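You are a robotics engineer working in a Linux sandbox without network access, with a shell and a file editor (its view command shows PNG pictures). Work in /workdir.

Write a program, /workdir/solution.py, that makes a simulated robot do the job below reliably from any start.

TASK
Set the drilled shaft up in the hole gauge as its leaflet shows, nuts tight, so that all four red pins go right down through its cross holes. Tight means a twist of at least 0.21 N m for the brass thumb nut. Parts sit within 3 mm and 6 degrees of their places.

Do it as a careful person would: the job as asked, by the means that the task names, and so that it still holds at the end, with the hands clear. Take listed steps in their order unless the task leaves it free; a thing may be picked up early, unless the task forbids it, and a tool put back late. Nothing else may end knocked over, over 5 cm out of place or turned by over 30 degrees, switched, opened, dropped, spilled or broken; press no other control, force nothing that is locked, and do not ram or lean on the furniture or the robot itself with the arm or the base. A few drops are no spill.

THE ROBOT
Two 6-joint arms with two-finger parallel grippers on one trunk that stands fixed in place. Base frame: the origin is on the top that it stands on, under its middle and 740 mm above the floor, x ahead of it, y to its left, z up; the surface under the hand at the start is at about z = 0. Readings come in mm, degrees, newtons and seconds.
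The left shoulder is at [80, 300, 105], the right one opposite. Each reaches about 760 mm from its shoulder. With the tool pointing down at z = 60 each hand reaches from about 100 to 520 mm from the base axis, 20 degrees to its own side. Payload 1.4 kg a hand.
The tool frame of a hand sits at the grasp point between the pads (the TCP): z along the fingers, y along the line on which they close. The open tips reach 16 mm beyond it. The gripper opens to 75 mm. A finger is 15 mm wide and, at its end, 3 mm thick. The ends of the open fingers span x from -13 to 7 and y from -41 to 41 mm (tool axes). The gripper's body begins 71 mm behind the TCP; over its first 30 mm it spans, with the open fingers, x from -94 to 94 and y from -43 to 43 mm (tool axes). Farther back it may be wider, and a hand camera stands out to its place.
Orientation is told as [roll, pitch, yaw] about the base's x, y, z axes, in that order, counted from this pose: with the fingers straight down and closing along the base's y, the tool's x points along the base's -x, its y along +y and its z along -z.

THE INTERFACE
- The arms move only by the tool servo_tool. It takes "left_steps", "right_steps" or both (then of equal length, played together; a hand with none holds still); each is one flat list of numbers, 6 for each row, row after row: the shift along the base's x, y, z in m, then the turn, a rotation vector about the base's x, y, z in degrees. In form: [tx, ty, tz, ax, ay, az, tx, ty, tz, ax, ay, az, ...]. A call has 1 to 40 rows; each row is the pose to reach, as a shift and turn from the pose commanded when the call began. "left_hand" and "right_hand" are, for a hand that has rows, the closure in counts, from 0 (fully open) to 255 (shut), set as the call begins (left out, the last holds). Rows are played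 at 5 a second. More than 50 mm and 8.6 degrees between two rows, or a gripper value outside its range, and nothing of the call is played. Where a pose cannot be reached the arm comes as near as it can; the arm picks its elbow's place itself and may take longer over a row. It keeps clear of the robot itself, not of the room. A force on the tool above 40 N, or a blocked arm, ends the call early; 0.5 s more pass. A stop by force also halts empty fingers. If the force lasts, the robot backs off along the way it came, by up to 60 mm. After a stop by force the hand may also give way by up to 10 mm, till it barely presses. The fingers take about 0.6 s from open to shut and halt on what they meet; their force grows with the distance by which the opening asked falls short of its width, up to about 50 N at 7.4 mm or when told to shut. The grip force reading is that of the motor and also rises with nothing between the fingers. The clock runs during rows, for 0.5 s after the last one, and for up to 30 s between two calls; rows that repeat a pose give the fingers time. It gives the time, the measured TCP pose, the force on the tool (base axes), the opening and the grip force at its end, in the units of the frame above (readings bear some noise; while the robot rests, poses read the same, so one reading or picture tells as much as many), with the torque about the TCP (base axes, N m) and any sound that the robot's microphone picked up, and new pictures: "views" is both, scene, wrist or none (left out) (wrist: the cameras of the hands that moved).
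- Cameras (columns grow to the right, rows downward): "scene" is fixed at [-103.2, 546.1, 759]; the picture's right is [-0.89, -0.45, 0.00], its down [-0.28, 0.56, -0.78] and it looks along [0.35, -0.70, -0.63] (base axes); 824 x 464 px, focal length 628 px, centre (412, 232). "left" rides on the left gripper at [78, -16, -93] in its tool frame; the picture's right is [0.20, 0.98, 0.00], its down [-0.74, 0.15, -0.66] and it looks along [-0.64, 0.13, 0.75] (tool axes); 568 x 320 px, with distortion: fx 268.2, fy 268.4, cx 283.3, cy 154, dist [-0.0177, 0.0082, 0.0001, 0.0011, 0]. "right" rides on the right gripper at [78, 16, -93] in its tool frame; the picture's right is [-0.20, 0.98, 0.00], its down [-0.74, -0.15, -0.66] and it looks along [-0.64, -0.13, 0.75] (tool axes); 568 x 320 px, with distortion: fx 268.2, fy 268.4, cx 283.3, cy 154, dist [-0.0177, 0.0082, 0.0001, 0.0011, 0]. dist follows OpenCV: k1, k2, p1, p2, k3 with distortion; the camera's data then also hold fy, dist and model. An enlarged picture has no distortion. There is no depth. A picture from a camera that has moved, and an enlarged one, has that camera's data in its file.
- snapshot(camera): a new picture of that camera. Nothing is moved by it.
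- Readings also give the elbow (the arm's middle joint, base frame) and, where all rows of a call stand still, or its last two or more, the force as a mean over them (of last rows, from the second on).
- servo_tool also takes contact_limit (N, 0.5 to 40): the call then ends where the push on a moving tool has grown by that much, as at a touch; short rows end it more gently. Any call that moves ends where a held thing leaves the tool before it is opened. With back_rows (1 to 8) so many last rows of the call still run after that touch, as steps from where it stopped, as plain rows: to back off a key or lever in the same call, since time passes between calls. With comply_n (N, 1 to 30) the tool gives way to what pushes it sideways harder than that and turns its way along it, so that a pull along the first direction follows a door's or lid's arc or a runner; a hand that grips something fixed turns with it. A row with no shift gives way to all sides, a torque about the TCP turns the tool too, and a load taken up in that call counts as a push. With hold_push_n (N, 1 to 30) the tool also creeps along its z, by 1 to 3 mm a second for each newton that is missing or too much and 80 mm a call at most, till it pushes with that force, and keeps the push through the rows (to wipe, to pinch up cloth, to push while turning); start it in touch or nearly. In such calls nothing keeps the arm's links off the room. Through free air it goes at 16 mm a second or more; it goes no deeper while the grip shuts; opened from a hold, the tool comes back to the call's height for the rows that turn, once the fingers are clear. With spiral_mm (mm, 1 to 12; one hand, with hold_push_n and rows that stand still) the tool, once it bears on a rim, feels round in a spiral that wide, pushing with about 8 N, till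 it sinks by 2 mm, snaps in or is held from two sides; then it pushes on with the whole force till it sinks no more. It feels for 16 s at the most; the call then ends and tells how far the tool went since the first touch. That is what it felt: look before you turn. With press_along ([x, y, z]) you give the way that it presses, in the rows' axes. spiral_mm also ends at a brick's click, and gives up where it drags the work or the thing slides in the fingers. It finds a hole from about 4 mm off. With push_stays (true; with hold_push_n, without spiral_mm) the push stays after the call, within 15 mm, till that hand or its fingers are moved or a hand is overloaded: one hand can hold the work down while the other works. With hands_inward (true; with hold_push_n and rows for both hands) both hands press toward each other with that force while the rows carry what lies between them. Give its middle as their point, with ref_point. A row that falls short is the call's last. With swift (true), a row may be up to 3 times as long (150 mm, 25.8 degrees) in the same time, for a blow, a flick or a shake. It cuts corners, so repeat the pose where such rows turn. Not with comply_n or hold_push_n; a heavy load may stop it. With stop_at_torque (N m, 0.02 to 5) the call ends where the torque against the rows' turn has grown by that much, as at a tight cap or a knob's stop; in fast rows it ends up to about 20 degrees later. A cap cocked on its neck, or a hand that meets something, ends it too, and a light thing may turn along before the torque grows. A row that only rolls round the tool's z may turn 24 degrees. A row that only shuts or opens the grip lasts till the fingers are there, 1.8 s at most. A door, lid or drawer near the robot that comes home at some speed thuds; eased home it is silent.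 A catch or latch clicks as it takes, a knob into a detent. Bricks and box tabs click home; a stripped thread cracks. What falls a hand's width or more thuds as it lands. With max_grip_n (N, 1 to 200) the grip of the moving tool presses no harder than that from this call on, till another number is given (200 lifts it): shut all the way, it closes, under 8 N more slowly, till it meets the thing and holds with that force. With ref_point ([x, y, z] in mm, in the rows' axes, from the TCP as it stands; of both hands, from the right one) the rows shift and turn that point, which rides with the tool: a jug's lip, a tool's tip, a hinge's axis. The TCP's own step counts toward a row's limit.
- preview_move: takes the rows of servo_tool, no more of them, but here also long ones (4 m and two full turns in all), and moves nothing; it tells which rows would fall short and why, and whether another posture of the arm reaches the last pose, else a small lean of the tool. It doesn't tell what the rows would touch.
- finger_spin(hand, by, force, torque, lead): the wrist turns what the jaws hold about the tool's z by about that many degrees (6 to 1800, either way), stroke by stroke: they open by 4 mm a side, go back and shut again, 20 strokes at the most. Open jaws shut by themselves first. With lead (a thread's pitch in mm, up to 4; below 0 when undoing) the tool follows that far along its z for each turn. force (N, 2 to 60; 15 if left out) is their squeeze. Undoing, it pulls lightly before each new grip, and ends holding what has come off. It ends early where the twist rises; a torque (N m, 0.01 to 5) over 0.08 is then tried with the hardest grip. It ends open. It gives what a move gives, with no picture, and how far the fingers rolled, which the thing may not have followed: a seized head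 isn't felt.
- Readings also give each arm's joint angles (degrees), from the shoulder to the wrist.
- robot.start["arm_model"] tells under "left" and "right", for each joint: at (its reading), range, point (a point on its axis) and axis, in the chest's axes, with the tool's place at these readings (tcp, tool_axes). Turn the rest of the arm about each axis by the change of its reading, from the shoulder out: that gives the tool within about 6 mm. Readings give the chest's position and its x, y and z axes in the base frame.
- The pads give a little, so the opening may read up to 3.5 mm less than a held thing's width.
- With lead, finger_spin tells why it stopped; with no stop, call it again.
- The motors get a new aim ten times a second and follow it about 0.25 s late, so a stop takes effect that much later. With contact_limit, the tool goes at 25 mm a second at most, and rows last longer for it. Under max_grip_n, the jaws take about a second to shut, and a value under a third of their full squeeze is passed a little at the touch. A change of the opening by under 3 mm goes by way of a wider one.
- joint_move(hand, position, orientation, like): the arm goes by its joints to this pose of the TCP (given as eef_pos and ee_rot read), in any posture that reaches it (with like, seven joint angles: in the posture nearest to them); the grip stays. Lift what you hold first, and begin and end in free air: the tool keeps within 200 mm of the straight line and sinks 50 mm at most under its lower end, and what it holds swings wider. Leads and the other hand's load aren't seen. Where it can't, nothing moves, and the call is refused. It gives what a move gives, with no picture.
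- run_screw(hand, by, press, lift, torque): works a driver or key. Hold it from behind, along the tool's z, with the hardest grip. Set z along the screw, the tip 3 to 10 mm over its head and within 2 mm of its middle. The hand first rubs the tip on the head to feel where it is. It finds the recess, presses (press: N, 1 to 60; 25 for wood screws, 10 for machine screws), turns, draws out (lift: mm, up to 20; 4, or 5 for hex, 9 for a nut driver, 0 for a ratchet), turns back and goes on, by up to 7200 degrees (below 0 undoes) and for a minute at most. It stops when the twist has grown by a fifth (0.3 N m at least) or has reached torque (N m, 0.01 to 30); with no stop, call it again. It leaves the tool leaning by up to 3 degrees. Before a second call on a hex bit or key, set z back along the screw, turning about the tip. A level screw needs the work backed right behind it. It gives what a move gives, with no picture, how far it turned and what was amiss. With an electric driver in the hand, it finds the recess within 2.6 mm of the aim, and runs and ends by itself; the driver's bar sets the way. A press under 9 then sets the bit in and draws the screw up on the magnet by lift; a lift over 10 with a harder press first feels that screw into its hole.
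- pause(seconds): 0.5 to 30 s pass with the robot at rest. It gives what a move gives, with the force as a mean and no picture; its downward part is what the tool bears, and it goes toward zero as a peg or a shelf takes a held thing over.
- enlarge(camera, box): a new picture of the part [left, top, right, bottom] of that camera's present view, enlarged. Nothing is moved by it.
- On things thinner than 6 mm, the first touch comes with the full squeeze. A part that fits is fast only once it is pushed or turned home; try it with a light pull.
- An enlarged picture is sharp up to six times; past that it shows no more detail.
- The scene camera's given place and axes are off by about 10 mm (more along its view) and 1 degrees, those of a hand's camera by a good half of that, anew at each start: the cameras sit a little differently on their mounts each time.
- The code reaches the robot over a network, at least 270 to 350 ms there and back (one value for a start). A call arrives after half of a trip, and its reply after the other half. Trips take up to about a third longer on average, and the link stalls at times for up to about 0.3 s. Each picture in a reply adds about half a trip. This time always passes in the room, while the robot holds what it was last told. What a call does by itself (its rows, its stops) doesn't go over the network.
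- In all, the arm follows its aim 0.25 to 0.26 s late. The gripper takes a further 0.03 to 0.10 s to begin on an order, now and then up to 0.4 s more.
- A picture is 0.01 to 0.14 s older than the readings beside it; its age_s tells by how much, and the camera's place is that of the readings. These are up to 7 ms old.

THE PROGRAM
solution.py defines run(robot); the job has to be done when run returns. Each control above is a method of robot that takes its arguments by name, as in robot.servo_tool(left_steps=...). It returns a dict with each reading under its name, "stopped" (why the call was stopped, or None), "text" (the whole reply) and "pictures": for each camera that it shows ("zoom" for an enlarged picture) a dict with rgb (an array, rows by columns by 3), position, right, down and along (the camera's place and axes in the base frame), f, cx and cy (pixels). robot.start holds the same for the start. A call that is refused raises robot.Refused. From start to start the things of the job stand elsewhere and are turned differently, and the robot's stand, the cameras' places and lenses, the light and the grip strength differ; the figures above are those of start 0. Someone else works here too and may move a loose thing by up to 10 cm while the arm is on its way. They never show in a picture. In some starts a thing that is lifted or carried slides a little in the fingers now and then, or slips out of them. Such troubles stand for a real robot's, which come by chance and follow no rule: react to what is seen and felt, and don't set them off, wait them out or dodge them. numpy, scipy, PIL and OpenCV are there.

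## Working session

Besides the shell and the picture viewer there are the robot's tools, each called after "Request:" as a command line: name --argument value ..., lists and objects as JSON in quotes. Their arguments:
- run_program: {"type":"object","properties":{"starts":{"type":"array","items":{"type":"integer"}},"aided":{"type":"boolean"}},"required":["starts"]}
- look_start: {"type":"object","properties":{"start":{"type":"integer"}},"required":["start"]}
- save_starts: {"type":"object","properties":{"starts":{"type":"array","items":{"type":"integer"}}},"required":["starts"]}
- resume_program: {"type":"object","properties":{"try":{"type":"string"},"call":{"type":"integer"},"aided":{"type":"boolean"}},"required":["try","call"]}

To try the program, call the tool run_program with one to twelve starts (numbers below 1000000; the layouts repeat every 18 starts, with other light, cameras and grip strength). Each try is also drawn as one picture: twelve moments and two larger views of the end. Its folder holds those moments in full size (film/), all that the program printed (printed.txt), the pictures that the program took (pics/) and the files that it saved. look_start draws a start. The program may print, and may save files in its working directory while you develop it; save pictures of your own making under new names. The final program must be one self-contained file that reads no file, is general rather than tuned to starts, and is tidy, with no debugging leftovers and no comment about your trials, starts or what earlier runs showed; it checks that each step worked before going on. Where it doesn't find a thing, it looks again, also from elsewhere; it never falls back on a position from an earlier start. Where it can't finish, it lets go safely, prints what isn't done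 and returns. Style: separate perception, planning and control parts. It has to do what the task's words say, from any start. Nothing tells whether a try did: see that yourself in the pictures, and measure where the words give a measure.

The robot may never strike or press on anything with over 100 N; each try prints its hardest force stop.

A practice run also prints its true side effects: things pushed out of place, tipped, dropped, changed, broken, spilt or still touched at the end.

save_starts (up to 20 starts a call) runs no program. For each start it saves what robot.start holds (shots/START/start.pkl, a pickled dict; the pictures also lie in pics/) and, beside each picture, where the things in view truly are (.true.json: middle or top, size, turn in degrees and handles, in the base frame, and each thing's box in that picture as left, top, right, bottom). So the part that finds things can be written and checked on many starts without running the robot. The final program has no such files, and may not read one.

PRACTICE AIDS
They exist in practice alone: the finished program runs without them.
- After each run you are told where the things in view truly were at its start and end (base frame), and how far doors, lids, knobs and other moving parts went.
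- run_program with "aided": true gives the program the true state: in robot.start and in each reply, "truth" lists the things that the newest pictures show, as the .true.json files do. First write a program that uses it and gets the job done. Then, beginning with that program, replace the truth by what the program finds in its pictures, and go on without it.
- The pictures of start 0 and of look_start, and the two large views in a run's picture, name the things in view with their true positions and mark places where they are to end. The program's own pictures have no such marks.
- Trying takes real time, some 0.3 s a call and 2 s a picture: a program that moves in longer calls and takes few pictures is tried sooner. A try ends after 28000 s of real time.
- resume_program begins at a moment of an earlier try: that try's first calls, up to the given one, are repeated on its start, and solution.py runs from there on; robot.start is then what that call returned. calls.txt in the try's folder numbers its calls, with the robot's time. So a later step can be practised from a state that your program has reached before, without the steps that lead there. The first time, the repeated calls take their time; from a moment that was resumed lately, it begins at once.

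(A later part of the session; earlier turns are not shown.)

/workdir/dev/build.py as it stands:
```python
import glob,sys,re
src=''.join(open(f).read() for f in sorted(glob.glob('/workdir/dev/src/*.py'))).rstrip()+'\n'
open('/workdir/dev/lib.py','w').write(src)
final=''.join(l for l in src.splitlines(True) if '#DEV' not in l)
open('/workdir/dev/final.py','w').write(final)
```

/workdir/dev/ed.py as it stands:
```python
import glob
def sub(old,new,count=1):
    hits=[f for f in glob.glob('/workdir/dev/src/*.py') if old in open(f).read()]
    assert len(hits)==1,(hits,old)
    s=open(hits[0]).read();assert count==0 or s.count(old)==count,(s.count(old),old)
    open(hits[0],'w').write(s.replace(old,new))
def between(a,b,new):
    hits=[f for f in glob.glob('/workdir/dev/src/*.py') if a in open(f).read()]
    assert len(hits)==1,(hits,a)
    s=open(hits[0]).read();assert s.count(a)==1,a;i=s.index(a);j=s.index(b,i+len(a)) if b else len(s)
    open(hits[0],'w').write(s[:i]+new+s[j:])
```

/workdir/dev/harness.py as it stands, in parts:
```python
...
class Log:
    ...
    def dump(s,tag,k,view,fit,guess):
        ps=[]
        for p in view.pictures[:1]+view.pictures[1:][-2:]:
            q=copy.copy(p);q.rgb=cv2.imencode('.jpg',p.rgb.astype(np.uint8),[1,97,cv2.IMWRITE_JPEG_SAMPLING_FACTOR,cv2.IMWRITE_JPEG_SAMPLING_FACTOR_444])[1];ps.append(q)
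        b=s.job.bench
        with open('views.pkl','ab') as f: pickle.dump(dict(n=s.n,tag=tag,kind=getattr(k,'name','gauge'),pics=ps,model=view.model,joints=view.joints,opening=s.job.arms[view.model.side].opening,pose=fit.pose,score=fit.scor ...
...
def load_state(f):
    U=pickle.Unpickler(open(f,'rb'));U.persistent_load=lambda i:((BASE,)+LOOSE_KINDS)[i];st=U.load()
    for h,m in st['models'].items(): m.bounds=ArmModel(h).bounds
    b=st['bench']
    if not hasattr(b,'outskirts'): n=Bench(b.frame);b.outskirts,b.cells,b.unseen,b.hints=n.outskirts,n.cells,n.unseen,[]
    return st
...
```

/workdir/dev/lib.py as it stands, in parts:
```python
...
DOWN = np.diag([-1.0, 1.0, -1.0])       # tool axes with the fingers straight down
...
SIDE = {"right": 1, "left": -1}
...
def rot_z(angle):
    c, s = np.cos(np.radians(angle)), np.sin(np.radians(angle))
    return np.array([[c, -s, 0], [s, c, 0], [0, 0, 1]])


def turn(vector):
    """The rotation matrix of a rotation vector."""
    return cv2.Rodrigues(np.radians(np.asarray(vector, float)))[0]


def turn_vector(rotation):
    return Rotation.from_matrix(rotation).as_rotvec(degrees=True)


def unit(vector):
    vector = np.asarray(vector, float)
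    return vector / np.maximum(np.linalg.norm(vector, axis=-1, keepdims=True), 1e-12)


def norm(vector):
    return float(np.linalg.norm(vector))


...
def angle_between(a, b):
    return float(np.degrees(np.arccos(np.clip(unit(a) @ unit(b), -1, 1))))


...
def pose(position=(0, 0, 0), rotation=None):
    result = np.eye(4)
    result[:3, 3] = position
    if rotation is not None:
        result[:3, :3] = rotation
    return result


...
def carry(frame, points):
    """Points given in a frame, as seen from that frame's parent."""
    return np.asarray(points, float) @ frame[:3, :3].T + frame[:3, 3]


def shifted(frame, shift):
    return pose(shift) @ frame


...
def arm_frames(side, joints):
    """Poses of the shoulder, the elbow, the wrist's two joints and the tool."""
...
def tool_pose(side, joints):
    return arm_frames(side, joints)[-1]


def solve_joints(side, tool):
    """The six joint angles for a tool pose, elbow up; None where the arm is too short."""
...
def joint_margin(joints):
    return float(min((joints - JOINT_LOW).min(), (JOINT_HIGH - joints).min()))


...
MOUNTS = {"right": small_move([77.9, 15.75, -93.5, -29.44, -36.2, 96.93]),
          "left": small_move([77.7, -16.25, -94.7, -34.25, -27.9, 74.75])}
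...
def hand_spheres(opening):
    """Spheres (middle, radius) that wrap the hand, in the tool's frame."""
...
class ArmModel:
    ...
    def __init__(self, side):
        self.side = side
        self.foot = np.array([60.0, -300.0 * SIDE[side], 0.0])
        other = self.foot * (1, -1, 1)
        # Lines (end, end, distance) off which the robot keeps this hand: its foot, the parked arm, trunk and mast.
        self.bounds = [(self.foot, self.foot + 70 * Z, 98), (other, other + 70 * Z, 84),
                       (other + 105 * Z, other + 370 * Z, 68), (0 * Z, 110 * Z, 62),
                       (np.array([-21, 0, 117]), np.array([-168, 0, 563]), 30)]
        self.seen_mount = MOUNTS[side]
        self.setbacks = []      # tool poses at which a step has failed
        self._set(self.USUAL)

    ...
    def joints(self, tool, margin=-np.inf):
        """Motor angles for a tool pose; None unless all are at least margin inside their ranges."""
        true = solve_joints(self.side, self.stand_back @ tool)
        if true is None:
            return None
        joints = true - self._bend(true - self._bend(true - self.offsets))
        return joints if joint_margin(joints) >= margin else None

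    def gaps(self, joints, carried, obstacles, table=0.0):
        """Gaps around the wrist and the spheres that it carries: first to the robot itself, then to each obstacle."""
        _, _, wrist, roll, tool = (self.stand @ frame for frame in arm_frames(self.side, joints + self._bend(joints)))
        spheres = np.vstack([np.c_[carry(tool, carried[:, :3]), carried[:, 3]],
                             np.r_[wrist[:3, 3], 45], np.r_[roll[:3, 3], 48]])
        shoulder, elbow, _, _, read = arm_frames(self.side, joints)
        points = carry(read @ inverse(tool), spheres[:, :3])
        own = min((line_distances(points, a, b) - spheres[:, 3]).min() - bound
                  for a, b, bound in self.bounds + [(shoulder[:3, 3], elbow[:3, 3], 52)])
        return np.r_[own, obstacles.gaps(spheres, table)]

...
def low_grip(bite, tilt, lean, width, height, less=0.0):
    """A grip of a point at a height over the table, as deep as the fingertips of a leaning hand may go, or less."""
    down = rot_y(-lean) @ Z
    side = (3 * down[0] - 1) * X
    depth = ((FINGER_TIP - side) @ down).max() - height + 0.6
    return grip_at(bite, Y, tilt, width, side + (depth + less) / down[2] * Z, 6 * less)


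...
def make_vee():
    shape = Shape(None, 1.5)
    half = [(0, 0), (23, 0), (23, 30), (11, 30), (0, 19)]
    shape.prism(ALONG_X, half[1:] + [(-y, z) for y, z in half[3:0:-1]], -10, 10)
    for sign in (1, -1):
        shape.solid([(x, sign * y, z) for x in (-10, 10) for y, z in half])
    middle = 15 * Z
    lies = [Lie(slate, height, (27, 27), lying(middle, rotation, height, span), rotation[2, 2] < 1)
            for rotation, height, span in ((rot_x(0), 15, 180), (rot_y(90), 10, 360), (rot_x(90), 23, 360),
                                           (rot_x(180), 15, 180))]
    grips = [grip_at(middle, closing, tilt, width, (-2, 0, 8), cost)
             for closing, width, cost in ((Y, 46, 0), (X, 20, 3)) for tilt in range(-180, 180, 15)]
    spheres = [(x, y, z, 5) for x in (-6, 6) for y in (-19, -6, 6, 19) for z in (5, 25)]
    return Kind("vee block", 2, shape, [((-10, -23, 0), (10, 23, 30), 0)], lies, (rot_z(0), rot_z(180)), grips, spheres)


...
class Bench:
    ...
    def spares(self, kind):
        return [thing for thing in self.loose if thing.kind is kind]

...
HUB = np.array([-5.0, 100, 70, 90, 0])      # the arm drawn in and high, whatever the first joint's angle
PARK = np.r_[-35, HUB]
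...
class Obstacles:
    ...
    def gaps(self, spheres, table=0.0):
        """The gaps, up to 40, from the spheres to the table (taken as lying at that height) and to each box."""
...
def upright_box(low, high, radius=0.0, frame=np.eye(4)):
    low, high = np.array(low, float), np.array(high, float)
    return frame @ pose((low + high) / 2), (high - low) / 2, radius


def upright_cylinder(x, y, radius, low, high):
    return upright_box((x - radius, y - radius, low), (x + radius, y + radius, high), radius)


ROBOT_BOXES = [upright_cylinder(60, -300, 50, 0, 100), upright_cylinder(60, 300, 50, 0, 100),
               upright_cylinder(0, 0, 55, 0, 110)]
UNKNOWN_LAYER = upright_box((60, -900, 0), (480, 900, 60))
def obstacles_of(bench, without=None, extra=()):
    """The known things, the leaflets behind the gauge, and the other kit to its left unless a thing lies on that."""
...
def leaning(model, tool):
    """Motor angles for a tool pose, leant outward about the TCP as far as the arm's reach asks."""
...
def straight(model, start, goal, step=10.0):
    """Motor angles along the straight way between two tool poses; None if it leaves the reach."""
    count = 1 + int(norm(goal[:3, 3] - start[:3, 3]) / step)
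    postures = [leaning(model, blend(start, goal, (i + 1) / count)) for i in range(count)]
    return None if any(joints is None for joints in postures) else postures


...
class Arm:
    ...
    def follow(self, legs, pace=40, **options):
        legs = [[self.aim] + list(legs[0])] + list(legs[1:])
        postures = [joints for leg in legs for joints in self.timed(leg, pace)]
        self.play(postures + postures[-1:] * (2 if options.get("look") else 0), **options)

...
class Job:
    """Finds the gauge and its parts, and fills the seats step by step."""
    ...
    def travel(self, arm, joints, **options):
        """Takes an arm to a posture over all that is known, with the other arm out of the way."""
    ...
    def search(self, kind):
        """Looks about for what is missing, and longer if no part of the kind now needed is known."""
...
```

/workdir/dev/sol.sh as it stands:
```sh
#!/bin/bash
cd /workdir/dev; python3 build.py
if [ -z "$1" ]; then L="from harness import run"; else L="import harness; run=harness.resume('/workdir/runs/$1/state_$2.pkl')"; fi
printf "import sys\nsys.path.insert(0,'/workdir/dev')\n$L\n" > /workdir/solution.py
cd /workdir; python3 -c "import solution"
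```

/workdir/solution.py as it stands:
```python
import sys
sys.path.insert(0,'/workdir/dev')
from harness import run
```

```bash
cd /workdir/dev; cat t_self5.py | head -40; python3 -c "
import pickle
for f in ('self.pkl','self3.pkl'):
    d=pickle.load(open(f,'rb'));print(type(d),len(d));print(str(d[:2])[:900])
"; grep -n "preview" e*.py t_self*.py | cut -c1-260
```

```text
from dbg import *
def seg(P,a,b):
    t=np.clip((P[:,:3]-a)@(b-a)/norm(b-a)**2,0,1);return np.linalg.norm(P[:,:3]-a-t[:,None]*(b-a),axis=1)-P[:,3]
for side,q,w in (('right',[26,-27,140,68,90,47],66),('left',[118,-5,146,60,122,-60],34),('right',[146,-20,124,79,130,-31],34)):
    hand=hand_spheres(w);s,e,wr,r,t=arm_frames(side,np.array(q,float))
    P=np.vstack([np.c_[carry(t,hand[:,:3]),hand[:,3]],np.r_[wr[:3,3],45],np.r_[r[:3,3],48]]);foot=np.array([60,-300*SIDE[side],0.])
    d=[seg(P,foot,foot+70*Z),seg(P,s[:3,3],e[:3,3]),seg(P,0*Z,160*Z),seg(P,160*Z-30*X,500*Z-30*X)]
    print(t[:3,3].round(),[round(x.min()) for x in d],[P[x.argmin()].round() for x in d[:2]])
for run in ('013_start4','013_start16','013_start5','013_start0','013_start12','013_start8','013_start3','013_start11'):
    try: pl=pickle.load(open(f'/workdir/runs/{run}/plays.pkl','rb'))
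    except Exception: continue
    out=[]
    for c,side,n,f1,f2,aim,q,ld in pl:
        if q[2]>126:
            hand=hand_spheres(40);s,e,wr,r,t=arm_frames(side,q);P=np.c_[carry(t,hand[:,:3]),hand[:,3]];foot=np.array([60,-300*SIDE[side],0.])
            a,b=round(seg(P,foot,foot+70*Z).min()),round(seg(P,s[:3,3],e[:3,3]).min())
            if a<110 or b<75: out.append((round(c),a,b,round(np.abs(aim-q).max())))
    print(run,out[:30])
<class 'tuple'> 2
(array([[ -4.39466771,  -5.05366373, 102.86434141,  71.27036916,
         86.19698266,   5.05532936],
       [ -4.68348027,  -5.10732745, 105.72868281,  72.54073832,
         82.39396533,  10.11065872],
       [ -4.97229283,  -5.16099118, 108.59302422,  73.81110748,
         78.59094799,  15.16598809],
       ...,
       [  8.76636869,  -6.73652932, 132.97531203,  54.39076835,
         89.84712158, -69.5555173 ],
       [  8.77098944,  -6.31910826, 134.21822208,  52.74013232,
         89.84704163, -69.55089721],
       [  8.7756102 ,  -5.9016872 , 135.46113214,  51.08949628,
         89.84696167, -69.54627713]], shape=(16460, 6)), [(4, array([110.,  -5., 100.,  70.,  90.,   0.]), array([ 8.10000000e+01, -5.00000000e+00,  1.00000000e+02,  7.00000000e+01,
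        9.00000000e+01,  3.75954411e-16]), "the arm would meet the robot's body", 71.0), (4, array([110.,  -5., 100.,  70.,  90.,   0.])
<class 'tuple'> 5
([('tip', 'base'), ('fing', 'base'), ('body', 'base'), ('neck', 'base'), ('cam', 'base'), ('wrist', 'base'), ('roll', 'base'), ('tip', 'shoulder'), ('fing', 'shoulder'), ('body', 'shoulder'), ('neck', 'shoulder'), ('cam', 'shoulder'), ('wrist', 'shoulder'), ('roll', 'shoulder'), ('tip', 'upper'), ('fing', 'upper'), ('body', 'upper'), ('neck', 'upper'), ('cam', 'upper'), ('wrist', 'upper'), ('roll', 'upper'), ('tip', 'trunk'), ('fing', 'trunk'), ('body', 'trunk'), ('neck', 'trunk'), ('cam', 'trunk'), ('wrist', 'trunk'), ('roll', 'trunk'), ('tip', 'mast'), ('fing', 'mast'), ('body', 'mast'), ('neck', 'mast'), ('cam', 'mast'), ('wrist', 'mast'), ('roll', 'mast')], array([[ 67.45228512,  88.01014257, 129.49213936, ..., 279.26714373,
        189.15218322, 188.51127867],
       [158.2540057 , 137.19023408, 145.11238418, ..., 355.96137916,
        342.21522487, 370.41285229],
       [121.217269
e3.py:20:        try: t=robot.preview_move(**{a.side+'_steps':np.ravel(rows).tolist()})['text']
```

```bash
cd /workdir/dev; cat e3.py | head -34; cat > e4.py <<'E'
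from dbg import *
import re
def run(robot):
    job=Job(robot)
    for arm in job.arms.values():
        arm.follow([straight(arm.model, arm.tool, shifted(arm.tool, (-25, 0, 90)))]);job.travel(arm,PARK);job.active=None
    rng=np.random.default_rng(1);out=[]
    for side,a in job.arms.items():
        n=0
        while n<260:
            foot=a.model.foot*(1,1 if n%4 else -1,1) if n%10!=9 else 0*Z
            p=foot+rot_z(rng.uniform(-125,125))@X*rng.uniform(70,150)+rng.uniform(12,70)*Z
            R=turn(rot_z(rng.uniform(0,360))@X*rng.uniform(0,45))@rot_z(rng.uniform(0,360))@DOWN
            q=solve_joints(side,pose(p,R))
            if q is None or joint_margin(q)<3 or abs(R[2,1])>.3: continue
            d=unit((p-foot)*(1,1,0));qs=[solve_joints(side,pose(p+d*s,R)) for s in np.linspace(110,0,34)]
            qs=[x for x in qs if x is not None and joint_margin(x)>1]
            if len(qs)<25: continue
            hub=np.r_[np.clip(qs[0][0],-70,70),HUB];qs=list(np.linspace(PARK,hub,3)[1:])+list(np.linspace(hub,qs[0],5)[1:-1])+qs
            tools=[tool_pose(side,j) for j in qs]
            rows=[np.r_[(t[:3,3]-a.command[:3,3])/1000,turn_vector(t[:3,:3]@a.command[:3,:3].T)] for t in tools]
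            try: t=robot.preview_move(**{side+'_steps':np.ravel(rows).tolist()})['text']
            except robot.Refused as e: t='refused '+str(e)
            out.append((side,np.array(qs),t));n+=1
    pickle.dump(out,open('self4.pkl','wb'))
E
printf "import sys\nsys.path.insert(0,'/workdir/dev')\nfrom e4 import run\n" > ../solution.py
```

```text
from dbg import *
def run(robot):
    arms={h:Arm(robot,h) for h in SIDE};ob=Obstacles(ROBOT_BOXES+[UNKNOWN_LAYER]);hand=hand_spheres(75);log=[]
    for a in arms.values():
        a.follow([straight(a.model,a.tool,shifted(a.tool,(-25,0,90)))]);a.follow(route(a.model,a.aim,PARK,ob,hand))
    seed=int(abs(robot.start['pictures']['scene']['position'][0])*100);rng=np.random.default_rng(seed)
    a=arms['right' if seed%3 else 'left'];m=a.model
    while len(log)<500:
        az=rng.uniform(-90,165)*SIDE[a.side];r=rng.uniform(60,330);p=m.foot+rot_z(az)@X*r+Z*rng.choice([20,20,60,120,200])
        tilt=rng.choice([0,0,15,30,50,70]);R=turn(rot_z(rng.uniform(0,360))@X*tilt)@rot_z(rng.uniform(0,360))@DOWN
        q=m.joints(pose(p,R),3)
        if q is None: continue
        room=ob_r.clearance(m.spheres(q,hand),-99)
        if room<-25 or room>39 and q[2]<125 and rng.random()<.85: continue
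        hub=np.r_[min(q[0],110),HUB];up=leaning(m,pose(p+Z*80,R))
        if up is None: continue
        Q=np.vstack([np.linspace(a.aim,hub,6)[1:],np.linspace(hub,up,13)[1:],np.linspace(up,q,13)[1:]])
        T=[tool_pose(a.side,x) for x in Q];prev=a.command
        rows=[np.r_[(t[:3,3]-a.command[:3,3])/1000,turn_vector(t[:3,:3]@a.command[:3,:3].T)] for t in T]
        try: t=robot.preview_move(**{a.side+'_steps':np.ravel(rows).tolist()})['text']
        except robot.Refused as e: t='REF '+str(e)
        log.append((a.side,Q,t))
    pickle.dump(log,open('log.pkl','wb'))
    a=arms['right'];q=np.array([26,-28,138,70,90,47.]);a.follow([[np.r_[26,HUB]],[q]][0:1]);a.follow([[q]])
    t=a.model.tool(q);a.glide(shifted(t,-30*Z),3);print(a.reply['text']);print([k for k in a.reply]);print(a.joints,a.aim)
ob_r=Obstacles(ROBOT_BOXES)
```

Request:
run_program --starts '[4]'

```text
start 4: the program ran to its end; ended at 208 s after 524 calls; force stops 0; side effects: none; picture: runs/016_start4/film.png
truly, at the start (base frame, mm): vee block middle [372.0, -48.0, 15.0], turned 106.0 degrees; vee block middle [239.0, -249.0, 15.0], turned -15.0 degrees; drilled shaft middle [427.0, 65.0, 21.0], turned -90.0 degrees; gauge bar middle [427.0, -190.0, 6.0], turned -90.0 degrees; check pin middle [117.0, 136.0, 7.0], turned -96.0 degrees; check pin middle [369.0, 157.0, 30.0], turned 81.0 degrees; check pin middle [319.0, 120.0, 30.0], turned 81.0 degrees; check pin middle [363.0, 114.0, 30.0], turned 81.0 degrees; brass thumb nut middle [348.0, -259.0, 8.0], turned 134.0 degrees; brass thumb nut middle [284.0, -318.0, 8.0], turned -166.0 degrees; long pillar middle [382.0, 256.0, 52.0], turned 90.0 degrees; roller shaft middle [382.0, 368.0, 75.0], turned 90.0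 degrees; thumb nut middle [322.0, 256.0, 16.0], turned 90.0 degrees; toothed pulley middle [322.0, 368.0, 15.0], turned 90.0 degrees; kitting board middle [292.0, 312.0, 17.0], turned -90.0 degrees; feed roller middle [262.0, 312.0, 19.0], turned 90.0 degrees
truly, at the end (base frame, mm): vee block middle [372.0, -48.0, 15.0], turned 106.0 degrees; vee block middle [239.0, -249.0, 15.0], turned -15.0 degrees; drilled shaft middle [427.0, 65.0, 21.0], turned -90.0 degrees; gauge bar middle [427.0, -190.0, 6.0], turned -90.0 degrees; check pin middle [117.0, 136.0, 7.0], turned -96.0 degrees; check pin middle [369.0, 157.0, 30.0], turned 81.0 degrees; brass thumb nut middle [348.0, -259.0, 8.0], turned 134.0 degrees; brass thumb nut middle [284.0, -318.0, 8.0], turned -166.0 degrees; feed unit base middle [261.0, 510.0, 63.0], turned -90.0 degrees; roller shaft middle [382.0, 368.0, 75.0], turned 90.0 degrees; short sleeve middle [262.0, 368.0, 23.0], turned 90.0 degrees; toothed pulley middle [322.0, 368.0, 15.0], turned 90.0 degrees; bronze bush middle [202.0, 368.0, 17.0], turned 90.0 degrees; top plate middle [381.0, 510.0, 5.0], turned -90.0 degrees; feed roller middle [262.0, 312.0, 19.0], turned 90.0 degrees; kitting board middle [292.0, 312.0, 17.0], turned -90.0 degrees
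```

```bash
cd /workdir/dev; cat > t_self6.py <<'E'
from dbg import *
import re,collections
D=pickle.load(open('/workdir/runs/016_start4/self4.pkl','rb'))
print(D[1][2][:300]);print(collections.Counter(re.sub(r'[\d.]+','',t)[:110] for s,q,t in D).most_common(6))
def sph(side,q,op=75):
    sh,el,wr,ro,tool=arm_frames(side,q);h=hand_spheres(op)
    s=np.vstack([np.c_[carry(tool,h[:,:3]),h[:,3]],np.r_[wr[:3,3],45],np.r_[ro[:3,3],48]]);f=np.array([1,SIDE[side],1.])
    return s*np.r_[f,1],sh[:3,3]*f,el[:3,3]*f,tool[:3,3]*f
out=[]
for side,Q,t in D:
    m=re.search(r'row (\d+): the arm would ([^;]*);',t)
    if 'refused' in t: continue
    k=int(m.group(1))-1 if m else len(Q)
    if 'reach' in t and not m and 'short' in t: continue
    if k<7: continue
    out.append((sph(side,Q[k-1]),sph(side,Q[k]) if m else None,m.group(2) if m else '',Q[k-1]))
print(collections.Counter(o[2] for o in out));pickle.dump(out,open('self6.pkl','wb'))
import matplotlib
E
python3 t_self6.py 2>&1 | cut -c1-900
```

```text
right hand would fall short: row 23, 24, 25, 26, 27, 28, 29, 30, 31, 32, 33, 34, 35, 36, 37, 38, 39 (row 23: the arm would meet the robot's body; short by 5.0 mm and 0.0 degrees; no clear posture reaches the last pose from here)
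[('every row is in reach', 72), ('left hand would fall short: row , , , , , , , , , , , , , , , , , , , , , , , , , , , , , , , , , ,  (row : th', 26), ('right hand would fall short: row , , , , , , , , , , , , , , , , , , , , , , , , , , , , , , , , , ,  (row : t', 22), ('left hand would fall short: row , , , , , , , , , , , , , , , , , , , , , , , , , , , , , , , , , ,  (row : jo', 17), ("right hand would fall short: row , , , , , , ,  (row : the arm would meet the robot's body; short by  mm and  ", 16), ('right hand would fall short: row , , , , , , , , , , , , , , , , , , , , , , , , , , , , , , , , , , ,  (row :', 15)]
Counter({"meet the robot's body": 260, '': 72, 'meet the other arm': 8})
Traceback (most recent call last):
  File "/workdir/dev/t_self6.py", line 18, in <module>
    import matplotlib
ModuleNotFoundError: No module named 'matplotlib'
```

```bash
cd /workdir/dev; cat > t_self7.py <<'E'
from dbg import *
from scipy.optimize import differential_evolution as de
np.set_printoptions(precision=0,suppress=True,linewidth=200)
O=pickle.load(open('self6.pkl','rb'))
def cap(S,a,b): 
    a,b=np.array(a,float),np.array(b,float);P=S[...,:3];t=np.clip((P-a)@(b-a)/max(norm(b-a)**2,1e-6),0,1);return (np.linalg.norm(P-a-t[...,None]*(b-a),axis=-1)-S[...,3]).min(-1)
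S=np.array([o[0][0] for o in O]);hit=np.array([o[2]!='' for o in O]);tcp=np.array([o[0][3] for o in O])
up=np.array([cap(o[0][0],o[0][1],o[0][2]) for o in O])
own=np.linalg.norm(tcp[:,:2]-(60,-300),axis=1)<260;own&=np.linalg.norm(tcp[:,:2],axis=1)>150
az=np.degrees(np.arctan2(tcp[:,1]+300,tcp[:,0]-60));g=cap(S,(60,-300,0),(60,-300,70))
for a in range(-120,130,30):
    k=own&hit&(np.abs(az-a)<15)
    if k.any(): print(a,k.sum(),'foot',np.percentile(g[k],[0,25,50,75,100]),'upper',np.percentile(up[k],[0,50,100]))
def model(p,S,up):
    return np.minimum.reduce([cap(S,(p[0],-300-p[1],p[2]),(p[0],-300+p[1],p[2]))-p[3],cap(S,(60,-300,p[4]),(60,-300,p[5]))-p[6],up-p[7]])
So,uo,ho=S[own][:,::1],up[own],hit[own]
def loss(p):
    m=model(p,So,uo);return np.where(ho,np.abs(m-1.5),np.maximum(-m,0)).clip(0,25).mean()
r=de(loss,[(20,100),(0,120),(-40,40),(0,110),(-40,80),(60,140),(20,110),(20,70)],maxiter=40,popsize=8,seed=0,polish=False);print(r.x,r.fun)
m=model(r.x,So,uo);print(np.percentile(m[ho],[0,5,25,50,75,95,100]))
for o,t in zip(O,tcp):
    if o[2] and not(np.linalg.norm(t[:2]-(60,-300))<260 and norm(t[:2])>150):
        s=o[0][0];print(o[2][-5:],t,np.array([cap(s,(0,0,0),(0,0,110)),cap(s,(-21,0,117),(-168,0,563)),cap(s,(60,300,0),(60,300,70)),cap(s,(76,311,105),(57,298,368)),cap(s,(r.x[0],300-r.x[1],r.x[2]),(r.x[0],300+r.x[1],r.x[2]))]))
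E
python3 t_self7.py 2>&1 | cut -c1-200 | head -50
```

```text
-120 16 foot [ 57.  74.  80. 102. 109.] upper [15. 57. 94.]
-90 41 foot [ 28.  79.  91. 101. 112.] upper [ 9. 61. 93.]
-60 34 foot [ 49.  74.  83.  91. 108.] upper [ 8. 53. 98.]
-30 38 foot [ 32.  65.  71.  74. 102.] upper [11. 45. 84.]
0 31 foot [47. 65. 71. 73. 79.] upper [14. 45. 64.]
30 25 foot [56. 69. 73. 76. 97.] upper [19. 43. 49.]
60 28 foot [ 35.  71.  78.  91. 104.] upper [14. 51. 83.]
90 8 foot [ 46.  66.  89.  99. 159.] upper [ 14.  59. 119.]
[ 61.  73.  37.  39.  -6. 105.  35.  41.] 5.050084361927773
[-33. -23.  -2.   2.   4.   7.  48.]
 body [ 92. 149.  25.] [ 98. 113. 100. 109.  44.]
 body [ 99. 157.  27.] [114. 122.  96. 102.  39.]
 body [114. 166.  32.] [104. 114.  93.  95.  39.]
 body [ 54. 133.  29.] [ 86. 102. 102. 113.  44.]
 body [76. 57. 24.] [ 39.  64. 167. 176. 116.]
 body [134. 160.  25.] [67. 92. 82. 75. 40.]
 body [ 89. 165.  38.] [128. 144.  99.  92.  40.]
 body [  68. -119.   29.] [ 81.  94. 360. 366. 295.]
 body [  55. -136.   34.] [ 82.  96. 366. 375. 298.]
 body [123. 187.  68.] [125. 139. 105.  90.  44.]
 body [ -6. 167.  50.] [69. 82. 71. 69. 46.]
r arm [209. 265.  24.] [213. 227.  51.  60.  29.]
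r arm [154. 229.  59.] [204. 217.  86.  28.  69.]
r arm [119. 194.  30.] [170. 185.  65.  36.  65.]
 body [ 84. 128.  14.] [39. 58. 82. 94. 39.]
 body [174. 195.  38.] [114. 139.  73.  57.  44.]
 body [ 93. 173.  65.] [134. 145.  90.  80.  45.]
 body [120. 173.  24.] [134. 154.  83.  70.  39.]
 body [93.  5. 57.] [ 10.   7. 253. 256. 184.]
 body [ 72. 145.  58.] [ 87. 102. 112. 118.  44.]
r arm [144. 226.  46.] [138. 148.  63.  57.  55.]
 body [131. 180.  39.] [126. 146.  87.  75.  42.]
 body [105. -30.  20.] [ 38.  54. 237. 245. 174.]
 body [131. 160.  28.] [ 94. 107.  74.  67.  45.]
 body [102. 221.  34.] [171. 188.  62.  74.  35.]
 body [  5. 149.  38.] [67. 86. 85. 85. 44.]
r arm [151. 283.  50.] [242. 254.  70.  24.  57.]
 body [ 58. 140.  34.] [91. 99. 76. 75. 42.]
 body [144.   9.  42.] [ 33.  58. 201. 205. 145.]
 body [168. 226.  18.] [175. 180.  75.  77.  47.]
 body [ -9. 126.  51.] [  7.  -0. 133. 123.  88.]
 body [ 96. 147.  25.] [101. 120.  68.  70.  41.]
 body [ 63. 153.  36.] [58. 69. 69. 65. 41.]
 body [  10. -144.   45.] [ 80.  92. 350. 361. 279.]
 body [ 91. 184.  46.] [119. 139.  97.  79.  44.]
 body [ 72. 133.  25.] [ 87. 104. 103. 114.  44.]
 body [ 82. 174.  39.] [68. 86. 92. 71. 41.]
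r arm [112. 143.  18.] [113. 132.  64.  70.  38.]
 body [122. -81.  18.] [ 38.  60. 291. 297. 227.]
 body [ 82. 124.  17.] [ 86. 103.  86.  95.  42.]
```

```bash
cd /workdir/dev; python3 - <<'E'
from ed import *
between('''        # Lines (end, end, distance) off which''','''        self.seen_mount = MOUNTS[side]''','''        # Lines (end, end, distance) off which the robot keeps this hand: both arms' feet, the parked arm, trunk and mast.
        self.bounds = [(foot + (0, -73, 37), foot + (0, 73, 37), 42) for foot in (self.foot, other)]
        self.bounds += [(self.foot, self.foot + 105 * Z, 38), (other + (10, 0, 70), other + (10, 0, 370), 58),
                        (0 * Z, 110 * Z, 42), (np.array([-21, 0, 117]), np.array([-168, 0, 563]), 24)]
''')
sub("(shoulder[:3, 3], elbow[:3, 3], 52)","(shoulder[:3, 3], elbow[:3, 3], 47)")
sub('''ROBOT_BOXES = [upright_cylinder(60, -300, 50, 0, 100), upright_cylinder(60, 300, 50, 0, 100),
               upright_cylinder(0, 0, 55, 0, 110)]''','''ROBOT_BOXES = [upright_box((22, -402, 0), (98, -198, 20)), upright_box((22, 198, 0), (98, 402, 20)),
               upright_box((-55, -55, 0), (55, 55, 30), 55)]''')
between('def upright_cylinder(','ROBOT_BOXES = ','')
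sub('''for closing, width, cost in ((Y, 46, 0), (X, 20, 3)) for tilt in range(-180, 180, 15)]
''','''for closing, width, cost in ((Y, 46, 0), (X, 20, 3)) for tilt in range(-180, 180, 15)]
    grips += [low_grip(middle, 90 * sign + lean, lean, 46, 10, 1) for sign in (1, -1) for lean in (45, -45, 55, -55)]
''')
E
python3 build.py; python3 t_r.py 2>&1 | grep -v route | head -24
```

```text
015_start23/state_219
right c122 from [ 300. -441.   10.] tilt -44>45 w46 relay [ 300. -442.    0.] up [0. 0. 1.] 3.5s
right c22 from [ 300. -442.    0.] tilt 15>15 w46 vee block 1 up [0. 0. 1.] 0.4s
015_start23/state_199
right c119 from [ 186. -552.   13.] tilt -47>45 w46 relay [ 300. -442.    0.] up [0. 0. 1.] 3.8s
right c22 from [ 300. -442.    0.] tilt 15>15 w46 vee block 1 up [0. 0. 1.] 0.4s
015_start23/state_106
right c20 from [ 294. -383.   -1.] tilt 16>15 w46 vee block 1 up [0. 0. 1.] 0.6s
015_start20/state_84
right c25 from [ 189. -263.    0.] tilt 15>15 w46 vee block 1 up [0. 0. 1.] 0.6s
vee
right c138 from [ 237. -358.   10.] tilt 0>0 w46 relay [ 288. -476.   10.] up [-1.  0.  0.] 3.5s
right c78 from [ 288. -476.   10.] tilt -45>45 w46 vee block 1 up [0. 0. 1.] 0.3s
vee
right c88 from [ 242. -337.   23.] tilt 45>-45 w20 vee block 1 up [0. 0. 1.] 0.3s
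vee
right c168 from [ 250. -350.   30.] tilt 45>-45 w20 relay [150. -49.  23.] up [0. 1. 0.] 2.6s
left c70 from [150. -49.  23.] tilt -45>45 w20 vee block 1 up [0. 0. 1.] 0.3s
shaft
right c44 from [ 250. -390.    5.] tilt 0>30 w10 shaft up [0. 0. 1.] 1.2s
shaft
right c248 from [ 250. -390.    5.] tilt 0>40 w10 shaft up [-0.   0.3  0.9] 8.8s
right c26 from [282. -54.  44.] tilt 0>20 w10 shaft up [0. 0. 1.] 1.3s
shaft
```

```bash
cd /workdir/dev; cat > t_r3.py <<'E'
from harness import *
np.set_printoptions(precision=0,suppress=True,linewidth=200)
st=load_state('/workdir/runs/015_start23/state_106.pkl');b=st['bench'];models=st['models']
v=min(b.spares(VEE),key=lambda t:t.pose[0,3]);ob=obstacles_of(b,v)
for side,m in models.items():
  for g in VEE.grips:
    for tw in VEE.twins:
        tool=v.pose@tw@g.tool
        if tool[2,2]>-.5: continue
        q=m.joints(tool,3)
        if q is None: continue
        way=[q]+[leaning(m,tool@pose(-k*Z)) for k in (12,26,45)]
        if any(w is None for w in way): continue
        out=[]
        for gap in (10,3.5):
            G=np.array([m.gaps(w,hand_spheres(g.width+2*gap),ob,-12) for w in way]);out+=[G[:,0],G[:,1:].min()]
        print(side,g.width,round(angle_between(tool[:3,2],-Z)),q,m.joints(shifted(tool,12*Z),3) is not None,*out)
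E
python3 t_r3.py | cut -c1-170
```

```text
right 46 29 [ 64. -39. 153.  63. 118.  84.] True [-10. -15. -21. -22.] 16.79615989579373 [-10. -10. -15. -15.] 16.841958692831252
right 46 14 [ 41. -37. 151.  59. 102.  61.] True [ -7. -13. -15. -14.] 18.05050120598432 [-2. -7. -9. -8.] 18.096298642866067
right 46 1 [  59.  -38.  152.   66.   88. -100.] True [-18. -22. -22. -16.] 18.001209540891658 [-13. -16. -15. -11.] 19.70295223952143
right 46 1 [ 25. -25. 147.  59.  89.  46.] True [ 1. -1. -0.  3.] 19.85122451952455 [6. 4. 5. 8.] 19.89702443580927
right 46 14 [ 83. -35. 155.  63. 103. -75.] True [-31. -20. -23. -21.] 9.57119489525408 [-30. -20. -16. -15.] 10.779596724697814
right 46 16 [ 15. -10. 142.  61.  81.  35.] True [14. 15. 16. 22.] 20.679168883582307 [14. 16. 18. 22.] 20.724970213153636
right 46 29 [101. -21. 156.  61. 114. -54.] True [-40. -41. -31. -21.] 1.3933647905652449 [-41. -40. -31. -16.] 1.3475542595737457
right 46 31 [  9.   6. 137.  65.  75.  27.] True [12. 14. 16. 19.] 20.182508938888517 [12. 14. 16. 19.] 20.2283089937241
right 46 44 [112.  -1. 155.  59. 120. -38.] True [-42. -43. -43. -37.] -13.386335252516044 [-42. -42. -40. -37.] -13.432142266164337
right 46 46 [  6.  22. 131.  71.  72.  20.] True [11. 13. 16. 19.] -8.687770455836587 [11. 13. 16. 19.] -8.687770455836587
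right 46 59 [118.  20. 152.  59. 124. -25.] True [-47. -40. -42. -42.] -23.413289306000635 [-47. -40. -41. -41.] -23.413289306000635
right 20 30 [ 21. -55. 158.  57.  67. -44.] True [-18. -19. -18. -18.] 16.578776974506525 [-18. -19. -18. -17.] 16.70132519159668
right 20 15 [ 38. -39. 152.  55.  81. -30.] True [-31. -30. -27. -21.] 17.800306493623584 [-31. -30. -27. -21.] 17.922857317433888
right 20 1 [ 47. -22. 145.  57.  89. -22.] True [-31. -28. -23. -16.] 19.647610754062395 [-31. -28. -23. -16.] 19.77016336910916
right 20 15 [ 52.  -5. 138.  62.  93. -17.] True [-19. -15. -10.  -3.] 15.446090971581604 [-19. -15. -10.  -3.] 15.446090971581604
right 20 15 [ -4. -53. 160.  70.  75. 108.] True [-50. -56. -52. -45.] 14.906994166699045 [-50. -56. -52. -43.] 18.228563814106316
right 20 30 [ 55.  11. 131.  68.  96. -12.] True [-5. -1.  3.  9.] -8.07383317961184 [-5. -1.  3.  9.] -8.07383317961184
right 20 30 [-38. -44. 165.  70.  62.  70.] True [-47. -46. -47. -47.] 3.8738100238019197 [-47. -46. -47. -47.] 5.057736333370448
right 20 45 [ 57.  26. 123.  75.  98.  -9.] True [ 5.  8. 12. 17.] -16.52085474662716 [ 5.  8. 12. 17.] -16.52085474662716
right 20 45 [-60. -17. 168.  62.  58.  42.] True [-43. -45. -42. -44.] -13.736463176529012 [-43. -45. -42. -44.] -13.613897831668899
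right 20 60 [-70.  14. 166.  53.  56.  26.] True [-45. -41. -43. -50.] -28.498376688735327 [-45. -41. -43. -50.] -28.498376688735327
right 46 44 [113.  -0. 155.  59. 120. -37.] True [-42. -44. -41. -38.] -13.184492167895478 [-42. -41. -39. -39.] -13.138685650940623
right 46 46 [  5.  22. 130.  71.  72.  20.] True [12. 14. 17. 20.] -11.197034833115497 [12. 14. 17. 20.] -11.197034833115497
right 46 34 [107. -14. 156.  60. 116. -47.] True [-43. -43. -40. -26.] -4.468331058791202 [-41. -43. -40. -26.] -4.514141867675827
right 46 36 [  8.  12. 134.  67.  74.  24.] True [12. 14. 16. 20.] 9.147010176204827 [12. 14. 16. 20.] 9.147010176204827
right 46 34 [ 72. -37. 154.  65. 123.  94.] True [-12. -13. -20. -21.] 11.105743832345595 [-12. -12. -14. -15.] 11.105743832345595
left 46 59 [ 94.  45.  77.  32. 148.  60.] True [-27. -25. -23. -20.] -16.463682377344668 [-26. -25. -22. -19.] -16.463682377344668
left 46 44 [ 90.  48.  63.  48. 133.  62.] True [-21. -21. -21. -21.] -7.877491701425338 [-15. -14. -14. -14.] -7.877491701425338
left 46 29 [ 86.  56.  45.  65. 119.  61.] True [-21. -22. -21. -21.] 16.79584095526482 [-15. -15. -15. -15.] 16.841596234952142
left 46 14 [  89.   54.   50.   69.  106. -113.] True [-26. -22. -22. -22.] 9.57012898611001 [-25. -15. -15. -15.] 10.778703670901965
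left 46 29 [  94.   50.   65.   54.  120. -110.] True [-44. -33. -23. -21.] 1.390365651065165 [-42. -33. -23. -15.] 1.3446555758783076
left 46 44 [  97.   49.   75.   42.  135. -109.] True [-44. -43. -41. -27.] -13.391314427639326 [-44. -44. -42. -27.] -13.436983970996568
left 46 59 [  99.   51.   82.   27.  150. -112.] True [-40. -44. -41. -39.] -23.406118801335104 [-40. -41. -37. -39.] -23.406118801335104
left 20 45 [ 75.  35.  90.  15.  67. -27.] True [21. 26. 32. 43.] -11.536968618173752 [27. 32. 38. 48.] -11.536968618173752
left 20 30 [ 78.  45.  67.  42.  76. -29.] True [-1.  5. 12. 22.] 1.0940824571752188 [-0.  6. 13. 23.] 1.0940824571752188
left 46 44 [  98.   49.   75.   42.  135. -109.] True [-41. -42. -43. -28.] -13.179460999657929 [-43. -42. -40. -28.] -13.133792751434486
left 46 34 [  95.   49.   69.   50.  125. -109.] True [-42. -40. -31. -20.] -4.472173920613466 [-39. -38. -31. -16.] -4.5178692354155086
left 46 44 [ 90.  48.  64.  48. 133.  62.] True [-21. -21. -21. -21.] -9.31210199224114 [-15. -14. -14. -14.] -9.31210199224114
left 46 34 [ 87.  53.  53.  58. 124.  62.] True [-22. -21. -21. -21.] 11.105161454951023 [-15. -15. -15. -15.] 11.105161454951023
```

```bash
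cd /workdir/dev; echo "vee_block shaft bar thumb_nut pin" > drops.txt; ./sol.sh
```

```text
(no output)
```

Request:
run_program --starts '[23,20,12,1]'

```text
start 23: the program ran to its end; ended at 3258 s after 1397 calls; force stops 0; side effects: none; picture: runs/017_start23/film.png
truly, at the start (base frame, mm): vee block middle [150.0, -221.0, 15.0], turned -21.0 degrees; vee block middle [298.0, -381.0, 15.0], turned 49.0 degrees; drilled shaft middle [384.0, 157.0, 21.0], turned -102.0 degrees; gauge bar middle [401.0, -139.0, 6.0], turned -89.0 degrees; check pin middle [98.0, 176.0, 7.0], turned -25.0 degrees; check pin middle [316.0, 233.0, 7.0], turned 163.0 degrees; check pin middle [239.0, 168.0, 30.0], turned 90.0 degrees; check pin middle [300.0, 145.0, 7.0], turned -45.0 degrees; brass thumb nut middle [333.0, -119.0, 8.0], turned -18.0 degrees; brass thumb nut middle [294.0, -242.0, 8.0], turned -18.0 degrees; long pillar middle [332.0, 306.0, 52.0], turned 90.0 degrees; roller shaft middle [332.0, 418.0, 75.0], turned 90.0 degrees; single shaft rest middle [384.0, 157.0, 12.0], turned -102.0 degrees; pin holder middle [261.0, 190.0, 18.0], turned -90.0 degrees; kitting board middle [242.0, 362.0, 17.0], turned -90.0 degrees; short sleeve middle [212.0, 418.0, 23.0], turned 90.0 degrees
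truly, at the end (base frame, mm): vee block middle [237.0, -71.0, 33.0], turned -90.0 degrees; vee block middle [237.0, 51.0, 33.0], turned 90.0 degrees; gauge bar middle [237.0, -10.0, 59.0], turned -90.0 degrees; check pin middle [237.0, 3.0, 60.0], turned 43.0 degrees; check pin middle [237.0, 29.0, 60.0], turned 80.0 degrees; check pin middle [237.0, -23.0, 60.0], turned 29.0 degrees; brass thumb nut middle [236.0, -111.0, 73.0], turned 58.0 degrees; brass thumb nut middle [237.0, 91.0, 73.0], turned 11.0 degrees; roller shaft middle [332.0, 418.0, 75.0], turned 90.0 degrees; toothed pulley middle [272.0, 418.0, 15.0], turned 90.0 degrees; feed roller middle [212.0, 362.0, 19.0], turned 90.0 degrees; kitting board middle [242.0, 362.0, 17.0], turned -90.0 degrees; long pillar middle [332.0, 306.0, 52.0], turned 90.0 degrees; top plate middle [331.0, 560.0, 5.0], turned -90.0 degrees; thumb nut middle [272.0, 306.0, 16.0], turned 90.0 degrees; bronze bush middle [152.0, 306.0, 17.0], turned 90.0 degrees
Trying again: emulated slip
Trying again: emulated slip
Trying again: the shaft is not seen in the hand
Trying again: emulated slip
Trying again: emulated slip
Trying again: emulated slip
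Stopping: no pin was found
Not done: pin 3
seated 9 clock 3258.2

start 20: the program ran to its end; ended at 3711 s after 1340 calls; force stops 0; side effects: none; picture: runs/017_start20/film.png
truly, at the start (base frame, mm): vee block middle [167.0, 57.0, 15.0], turned 70.0 degrees; vee block middle [193.0, -267.0, 15.0], turned 148.0 degrees; drilled shaft middle [433.0, 120.0, 21.0], turned -74.0 degrees; gauge bar middle [444.0, -255.0, 6.0], turned 96.0 degrees; check pin middle [256.0, 187.0, 7.0], turned 150.0 degrees; check pin middle [345.0, 204.0, 7.0], turned 113.0 degrees; check pin middle [205.0, 108.0, 7.0], turned 117.0 degrees; check pin middle [318.0, 90.0, 7.0], turned -80.0 degrees; brass thumb nut middle [345.0, -281.0, 8.0], turned 72.0 degrees; brass thumb nut middle [372.0, -189.0, 8.0], turned 44.0 degrees; long pillar middle [382.0, 256.0, 52.0], turned 90.0 degrees; roller shaft middle [382.0, 368.0, 75.0], turned 90.0 degrees; toothed pulley middle [322.0, 368.0, 15.0], turned 90.0 degrees; kitting board middle [292.0, 312.0, 17.0], turned -90.0 degrees; feed roller middle [262.0, 312.0, 19.0], turned 90.0 degrees; pin holder middle [311.0, 140.0, 18.0], turned -90.0 degrees
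truly, at the end (base frame, mm): vee block middle [286.0, -121.0, 33.0], turned 90.0 degrees; vee block middle [156.0, 13.0, 15.0], turned -31.0 degrees; drilled shaft middle [433.0, 120.0, 21.0], turned -74.0 degrees; gauge bar middle [444.0, -255.0, 6.0], turned 96.0 degrees; check pin middle [256.0, 187.0, 7.0], turned 150.0 degrees; check pin middle [345.0, 204.0, 7.0], turned 113.0 degrees; check pin middle [205.0, 108.0, 7.0], turned 117.0 degrees; check pin middle [318.0, 90.0, 7.0], turned -80.0 degrees; brass thumb nut middle [345.0, -281.0, 8.0], turned 72.0 degrees; brass thumb nut middle [372.0, -189.0, 8.0], turned 44.0 degrees; roller shaft middle [382.0, 368.0, 75.0], turned 90.0 degrees; kitting board middle [292.0, 312.0, 17.0], turned -90.0 degrees; long pillar middle [382.0, 256.0, 52.0], turned 90.0 degrees; thumb nut middle [322.0, 256.0, 16.0], turned 90.0 degrees; feed roller leaflet middle [570.0, 510.0, 133.0], turned -90.0 degrees; navy work shirt middle [112.0, -685.0, 18.0]
Trying again: emulated slip
Trying again: the vee block 1 does not go into its seat
Trying again: the vee block 2 does not go into its seat
Trying again: the vee block 2 does not go into its seat
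Trying again: the vee block 2 does not go into its seat
Trying again: the vee block is not seen in the hand
Trying again: the vee block 2 does not go into its seat
Trying again: the vee block 2 does not go into its seat
Trying again: the vee block 2 does not go into its seat
Trying again: the right arm fell short of a pose
Trying again: the vee block 2 does not go into its seat
Trying again: the vee block 2 does not go into its seat
Trying again: the vee block 2 does not go into its seat
Trying again: the vee block 2 does not go into its seat
Trying again: the vee block 2 does not go into its seat
Trying again: the vee block 2 does not go into its seat
Trying again: the vee block is not seen in the hand
Trying again: the vee block 2 does not go into its seat
Trying again: the left arm fell short of a pose
Stopping: too many tries at the vee block 2
Not done: vee block 2, shaft, bar, thumb nut 1, thumb nut 2, pin 1, pin 2, pin 3, pin 4
seated 1 clock 3710.6

start 12: the program ran to its end; ended at 2340 s after 895 calls; force stops 0; side effects: none; picture: runs/017_start12/film.png
truly, at the start (base frame, mm): vee block middle [189.0, -52.0, 15.0], turned -35.0 degrees; vee block middle [181.0, -184.0, 15.0], turned -9.0 degrees; drilled shaft middle [427.0, 120.0, 21.0], turned -91.0 degrees; gauge bar middle [421.0, -112.0, 6.0], turned -88.0 degrees; check pin middle [161.0, 227.0, 7.0], turned -25.0 degrees; check pin middle [352.0, 238.0, 30.0], turned 90.0 degrees; check pin middle [307.0, 194.0, 30.0], turned 90.0 degrees; check pin middle [359.0, 156.0, 7.0], turned -87.0 degrees; brass thumb nut middle [350.0, -234.0, 8.0], turned 46.0 degrees; brass thumb nut middle [335.0, -170.0, 8.0], turned -95.0 degrees; long pillar middle [382.0, 306.0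, 52.0], turned 90.0 degrees; thumb nut middle [322.0, 306.0, 16.0], turned 90.0 degrees; roller shaft middle [382.0, 418.0, 75.0], turned 90.0 degrees; pin holder middle [330.0, 216.0, 18.0], turned -90.0 degrees; kitting board middle [292.0, 362.0, 17.0], turned -90.0 degrees; toothed pulley middle [322.0, 418.0, 15.0], turned 90.0 degrees
truly, at the end (base frame, mm): vee block middle [287.0, 51.0, 33.0], turned 90.0 degrees; vee block middle [287.0, -71.0, 33.0], turned 90.0 degrees; gauge bar middle [287.0, -9.0, 59.0], turned -90.0 degrees; check pin middle [287.0, 3.0, 60.0], turned 11.0 degrees; check pin middle [286.0, 30.0, 60.0], turned 15.0 degrees; check pin middle [287.0, -22.0, 60.0], turned 29.0 degrees; check pin middle [286.0, -49.0, 60.0], turned 150.0 degrees; brass thumb nut middle [287.0, 91.0, 73.0], turned 84.0 degrees; brass thumb nut middle [286.0, -111.0, 73.0], turned -180.0 degrees; roller shaft middle [382.0, 418.0, 75.0], turned 90.0 degrees; short sleeve middle [262.0, 418.0, 23.0], turned 90.0 degrees; toothed pulley middle [322.0, 418.0, 15.0], turned 90.0 degrees; bronze bush middle [202.0, 418.0, 17.0], turned 90.0 degrees; feed roller middle [262.0, 362.0, 19.0], turned 90.0 degrees; kitting board middle [292.0, 362.0, 17.0], turned -90.0 degrees; feed roller middle [202.0, 362.0, 19.0], turned 90.0 degrees
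Trying again: emulated slip
Trying again: the right arm cannot reach [275. -75.  51.]
Trying again: emulated slip
Trying again: the fingers did not close on the shaft
Trying again: no hand can bring in the shaft
Trying again: emulated slip
Trying again: emulated slip
Trying again: the thumb nut 2 does not go into its seat
Trying again: emulated slip
Trying again: the right arm fell short of a pose
Trying again: the right arm was stopped in row 2 (right hand): the arm was blocked (arm near the robot's body); the commanded pose is now the measured one
The shaft is set up, with all four pins down.
seated 10 clock 2339.8

start 1: the program ran to its end; ended at 1978 s after 714 calls; force stops 0; side effects: none; picture: runs/017_start1/film.png
truly, at the start (base frame, mm): vee block middle [245.0, -375.0, 15.0], turned 54.0 degrees; vee block middle [161.0, -71.0, 15.0], turned 151.0 degrees; drilled shaft middle [421.0, 4.0, 21.0], turned -111.0 degrees; gauge bar middle [411.0, -346.0, 6.0], turned -107.0 degrees; check pin middle [168.0, 79.0, 7.0], turned -93.0 degrees; check pin middle [336.0, 107.0, 30.0], turned 95.0 degrees; check pin middle [173.0, 30.0, 7.0], turned 37.0 degrees; check pin middle [339.0, 63.0, 30.0], turned 95.0 degrees; brass thumb nut middle [286.0, -317.0, 8.0], turned -164.0 degrees; brass thumb nut middle [182.0, -400.0, 8.0], turned -101.0 degrees; roller shaft middle [382.0, 318.0, 75.0], turned 90.0 degrees; long pillar middle [382.0, 206.0, 52.0], turned 90.0 degrees; toothed pulley middle [322.0, 318.0, 15.0], turned 90.0 degrees; thumb nut middle [322.0, 206.0, 16.0], turned 90.0 degrees; kitting board middle [292.0, 262.0, 17.0], turned -90.0 degrees; short sleeve middle [262.0, 318.0, 23.0], turned 90.0 degrees
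truly, at the end (base frame, mm): vee block middle [286.0, -171.0, 33.0], turned 90.0 degrees; vee block middle [286.0, -49.0, 33.0], turned 90.0 degrees; gauge bar middle [286.0, -110.0, 59.0], turned -90.0 degrees; check pin middle [286.0, -149.0, 60.0], turned 91.0 degrees; check pin middle [286.0, -71.0, 60.0], turned 37.0 degrees; check pin middle [286.0, -97.0, 60.0], turned -118.0 degrees; brass thumb nut middle [286.0, -9.0, 73.0], turned -105.0 degrees; brass thumb nut middle [286.0, -211.0, 73.0], turned 1.0 degrees; feed unit base middle [261.0, 460.0, 63.0], turned -90.0 degrees; roller shaft middle [382.0, 318.0, 75.0], turned 90.0 degrees; short sleeve middle [262.0, 318.0, 23.0], turned 90.0 degrees; top plate middle [381.0, 460.0, 5.0], turned -90.0 degrees; toothed pulley middle [322.0, 318.0, 15.0], turned 90.0 degrees; bronze bush middle [202.0, 318.0, 17.0], turned 90.0 degrees; roller shaft middle [382.0, 602.0, 75.0], turned 90.0 degrees; short sleeve middle [262.0, 602.0, 23.0], turned 90.0 degrees
Trying again: emulated slip
Trying again: the right arm fell short of a pose
Trying again: the right arm fell short of a pose
Trying again: emulated slip
Giving up a viewpoint: the right arm fell short of a pose
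Trying again: emulated slip
Trying again: emulated slip
Trying again: emulated slip
Trying again: the right arm fell short of a pose
Trying again: the right arm fell short of a pose
The shaft is set up, with all four pins down.
seated 10 clock 1978.2
```

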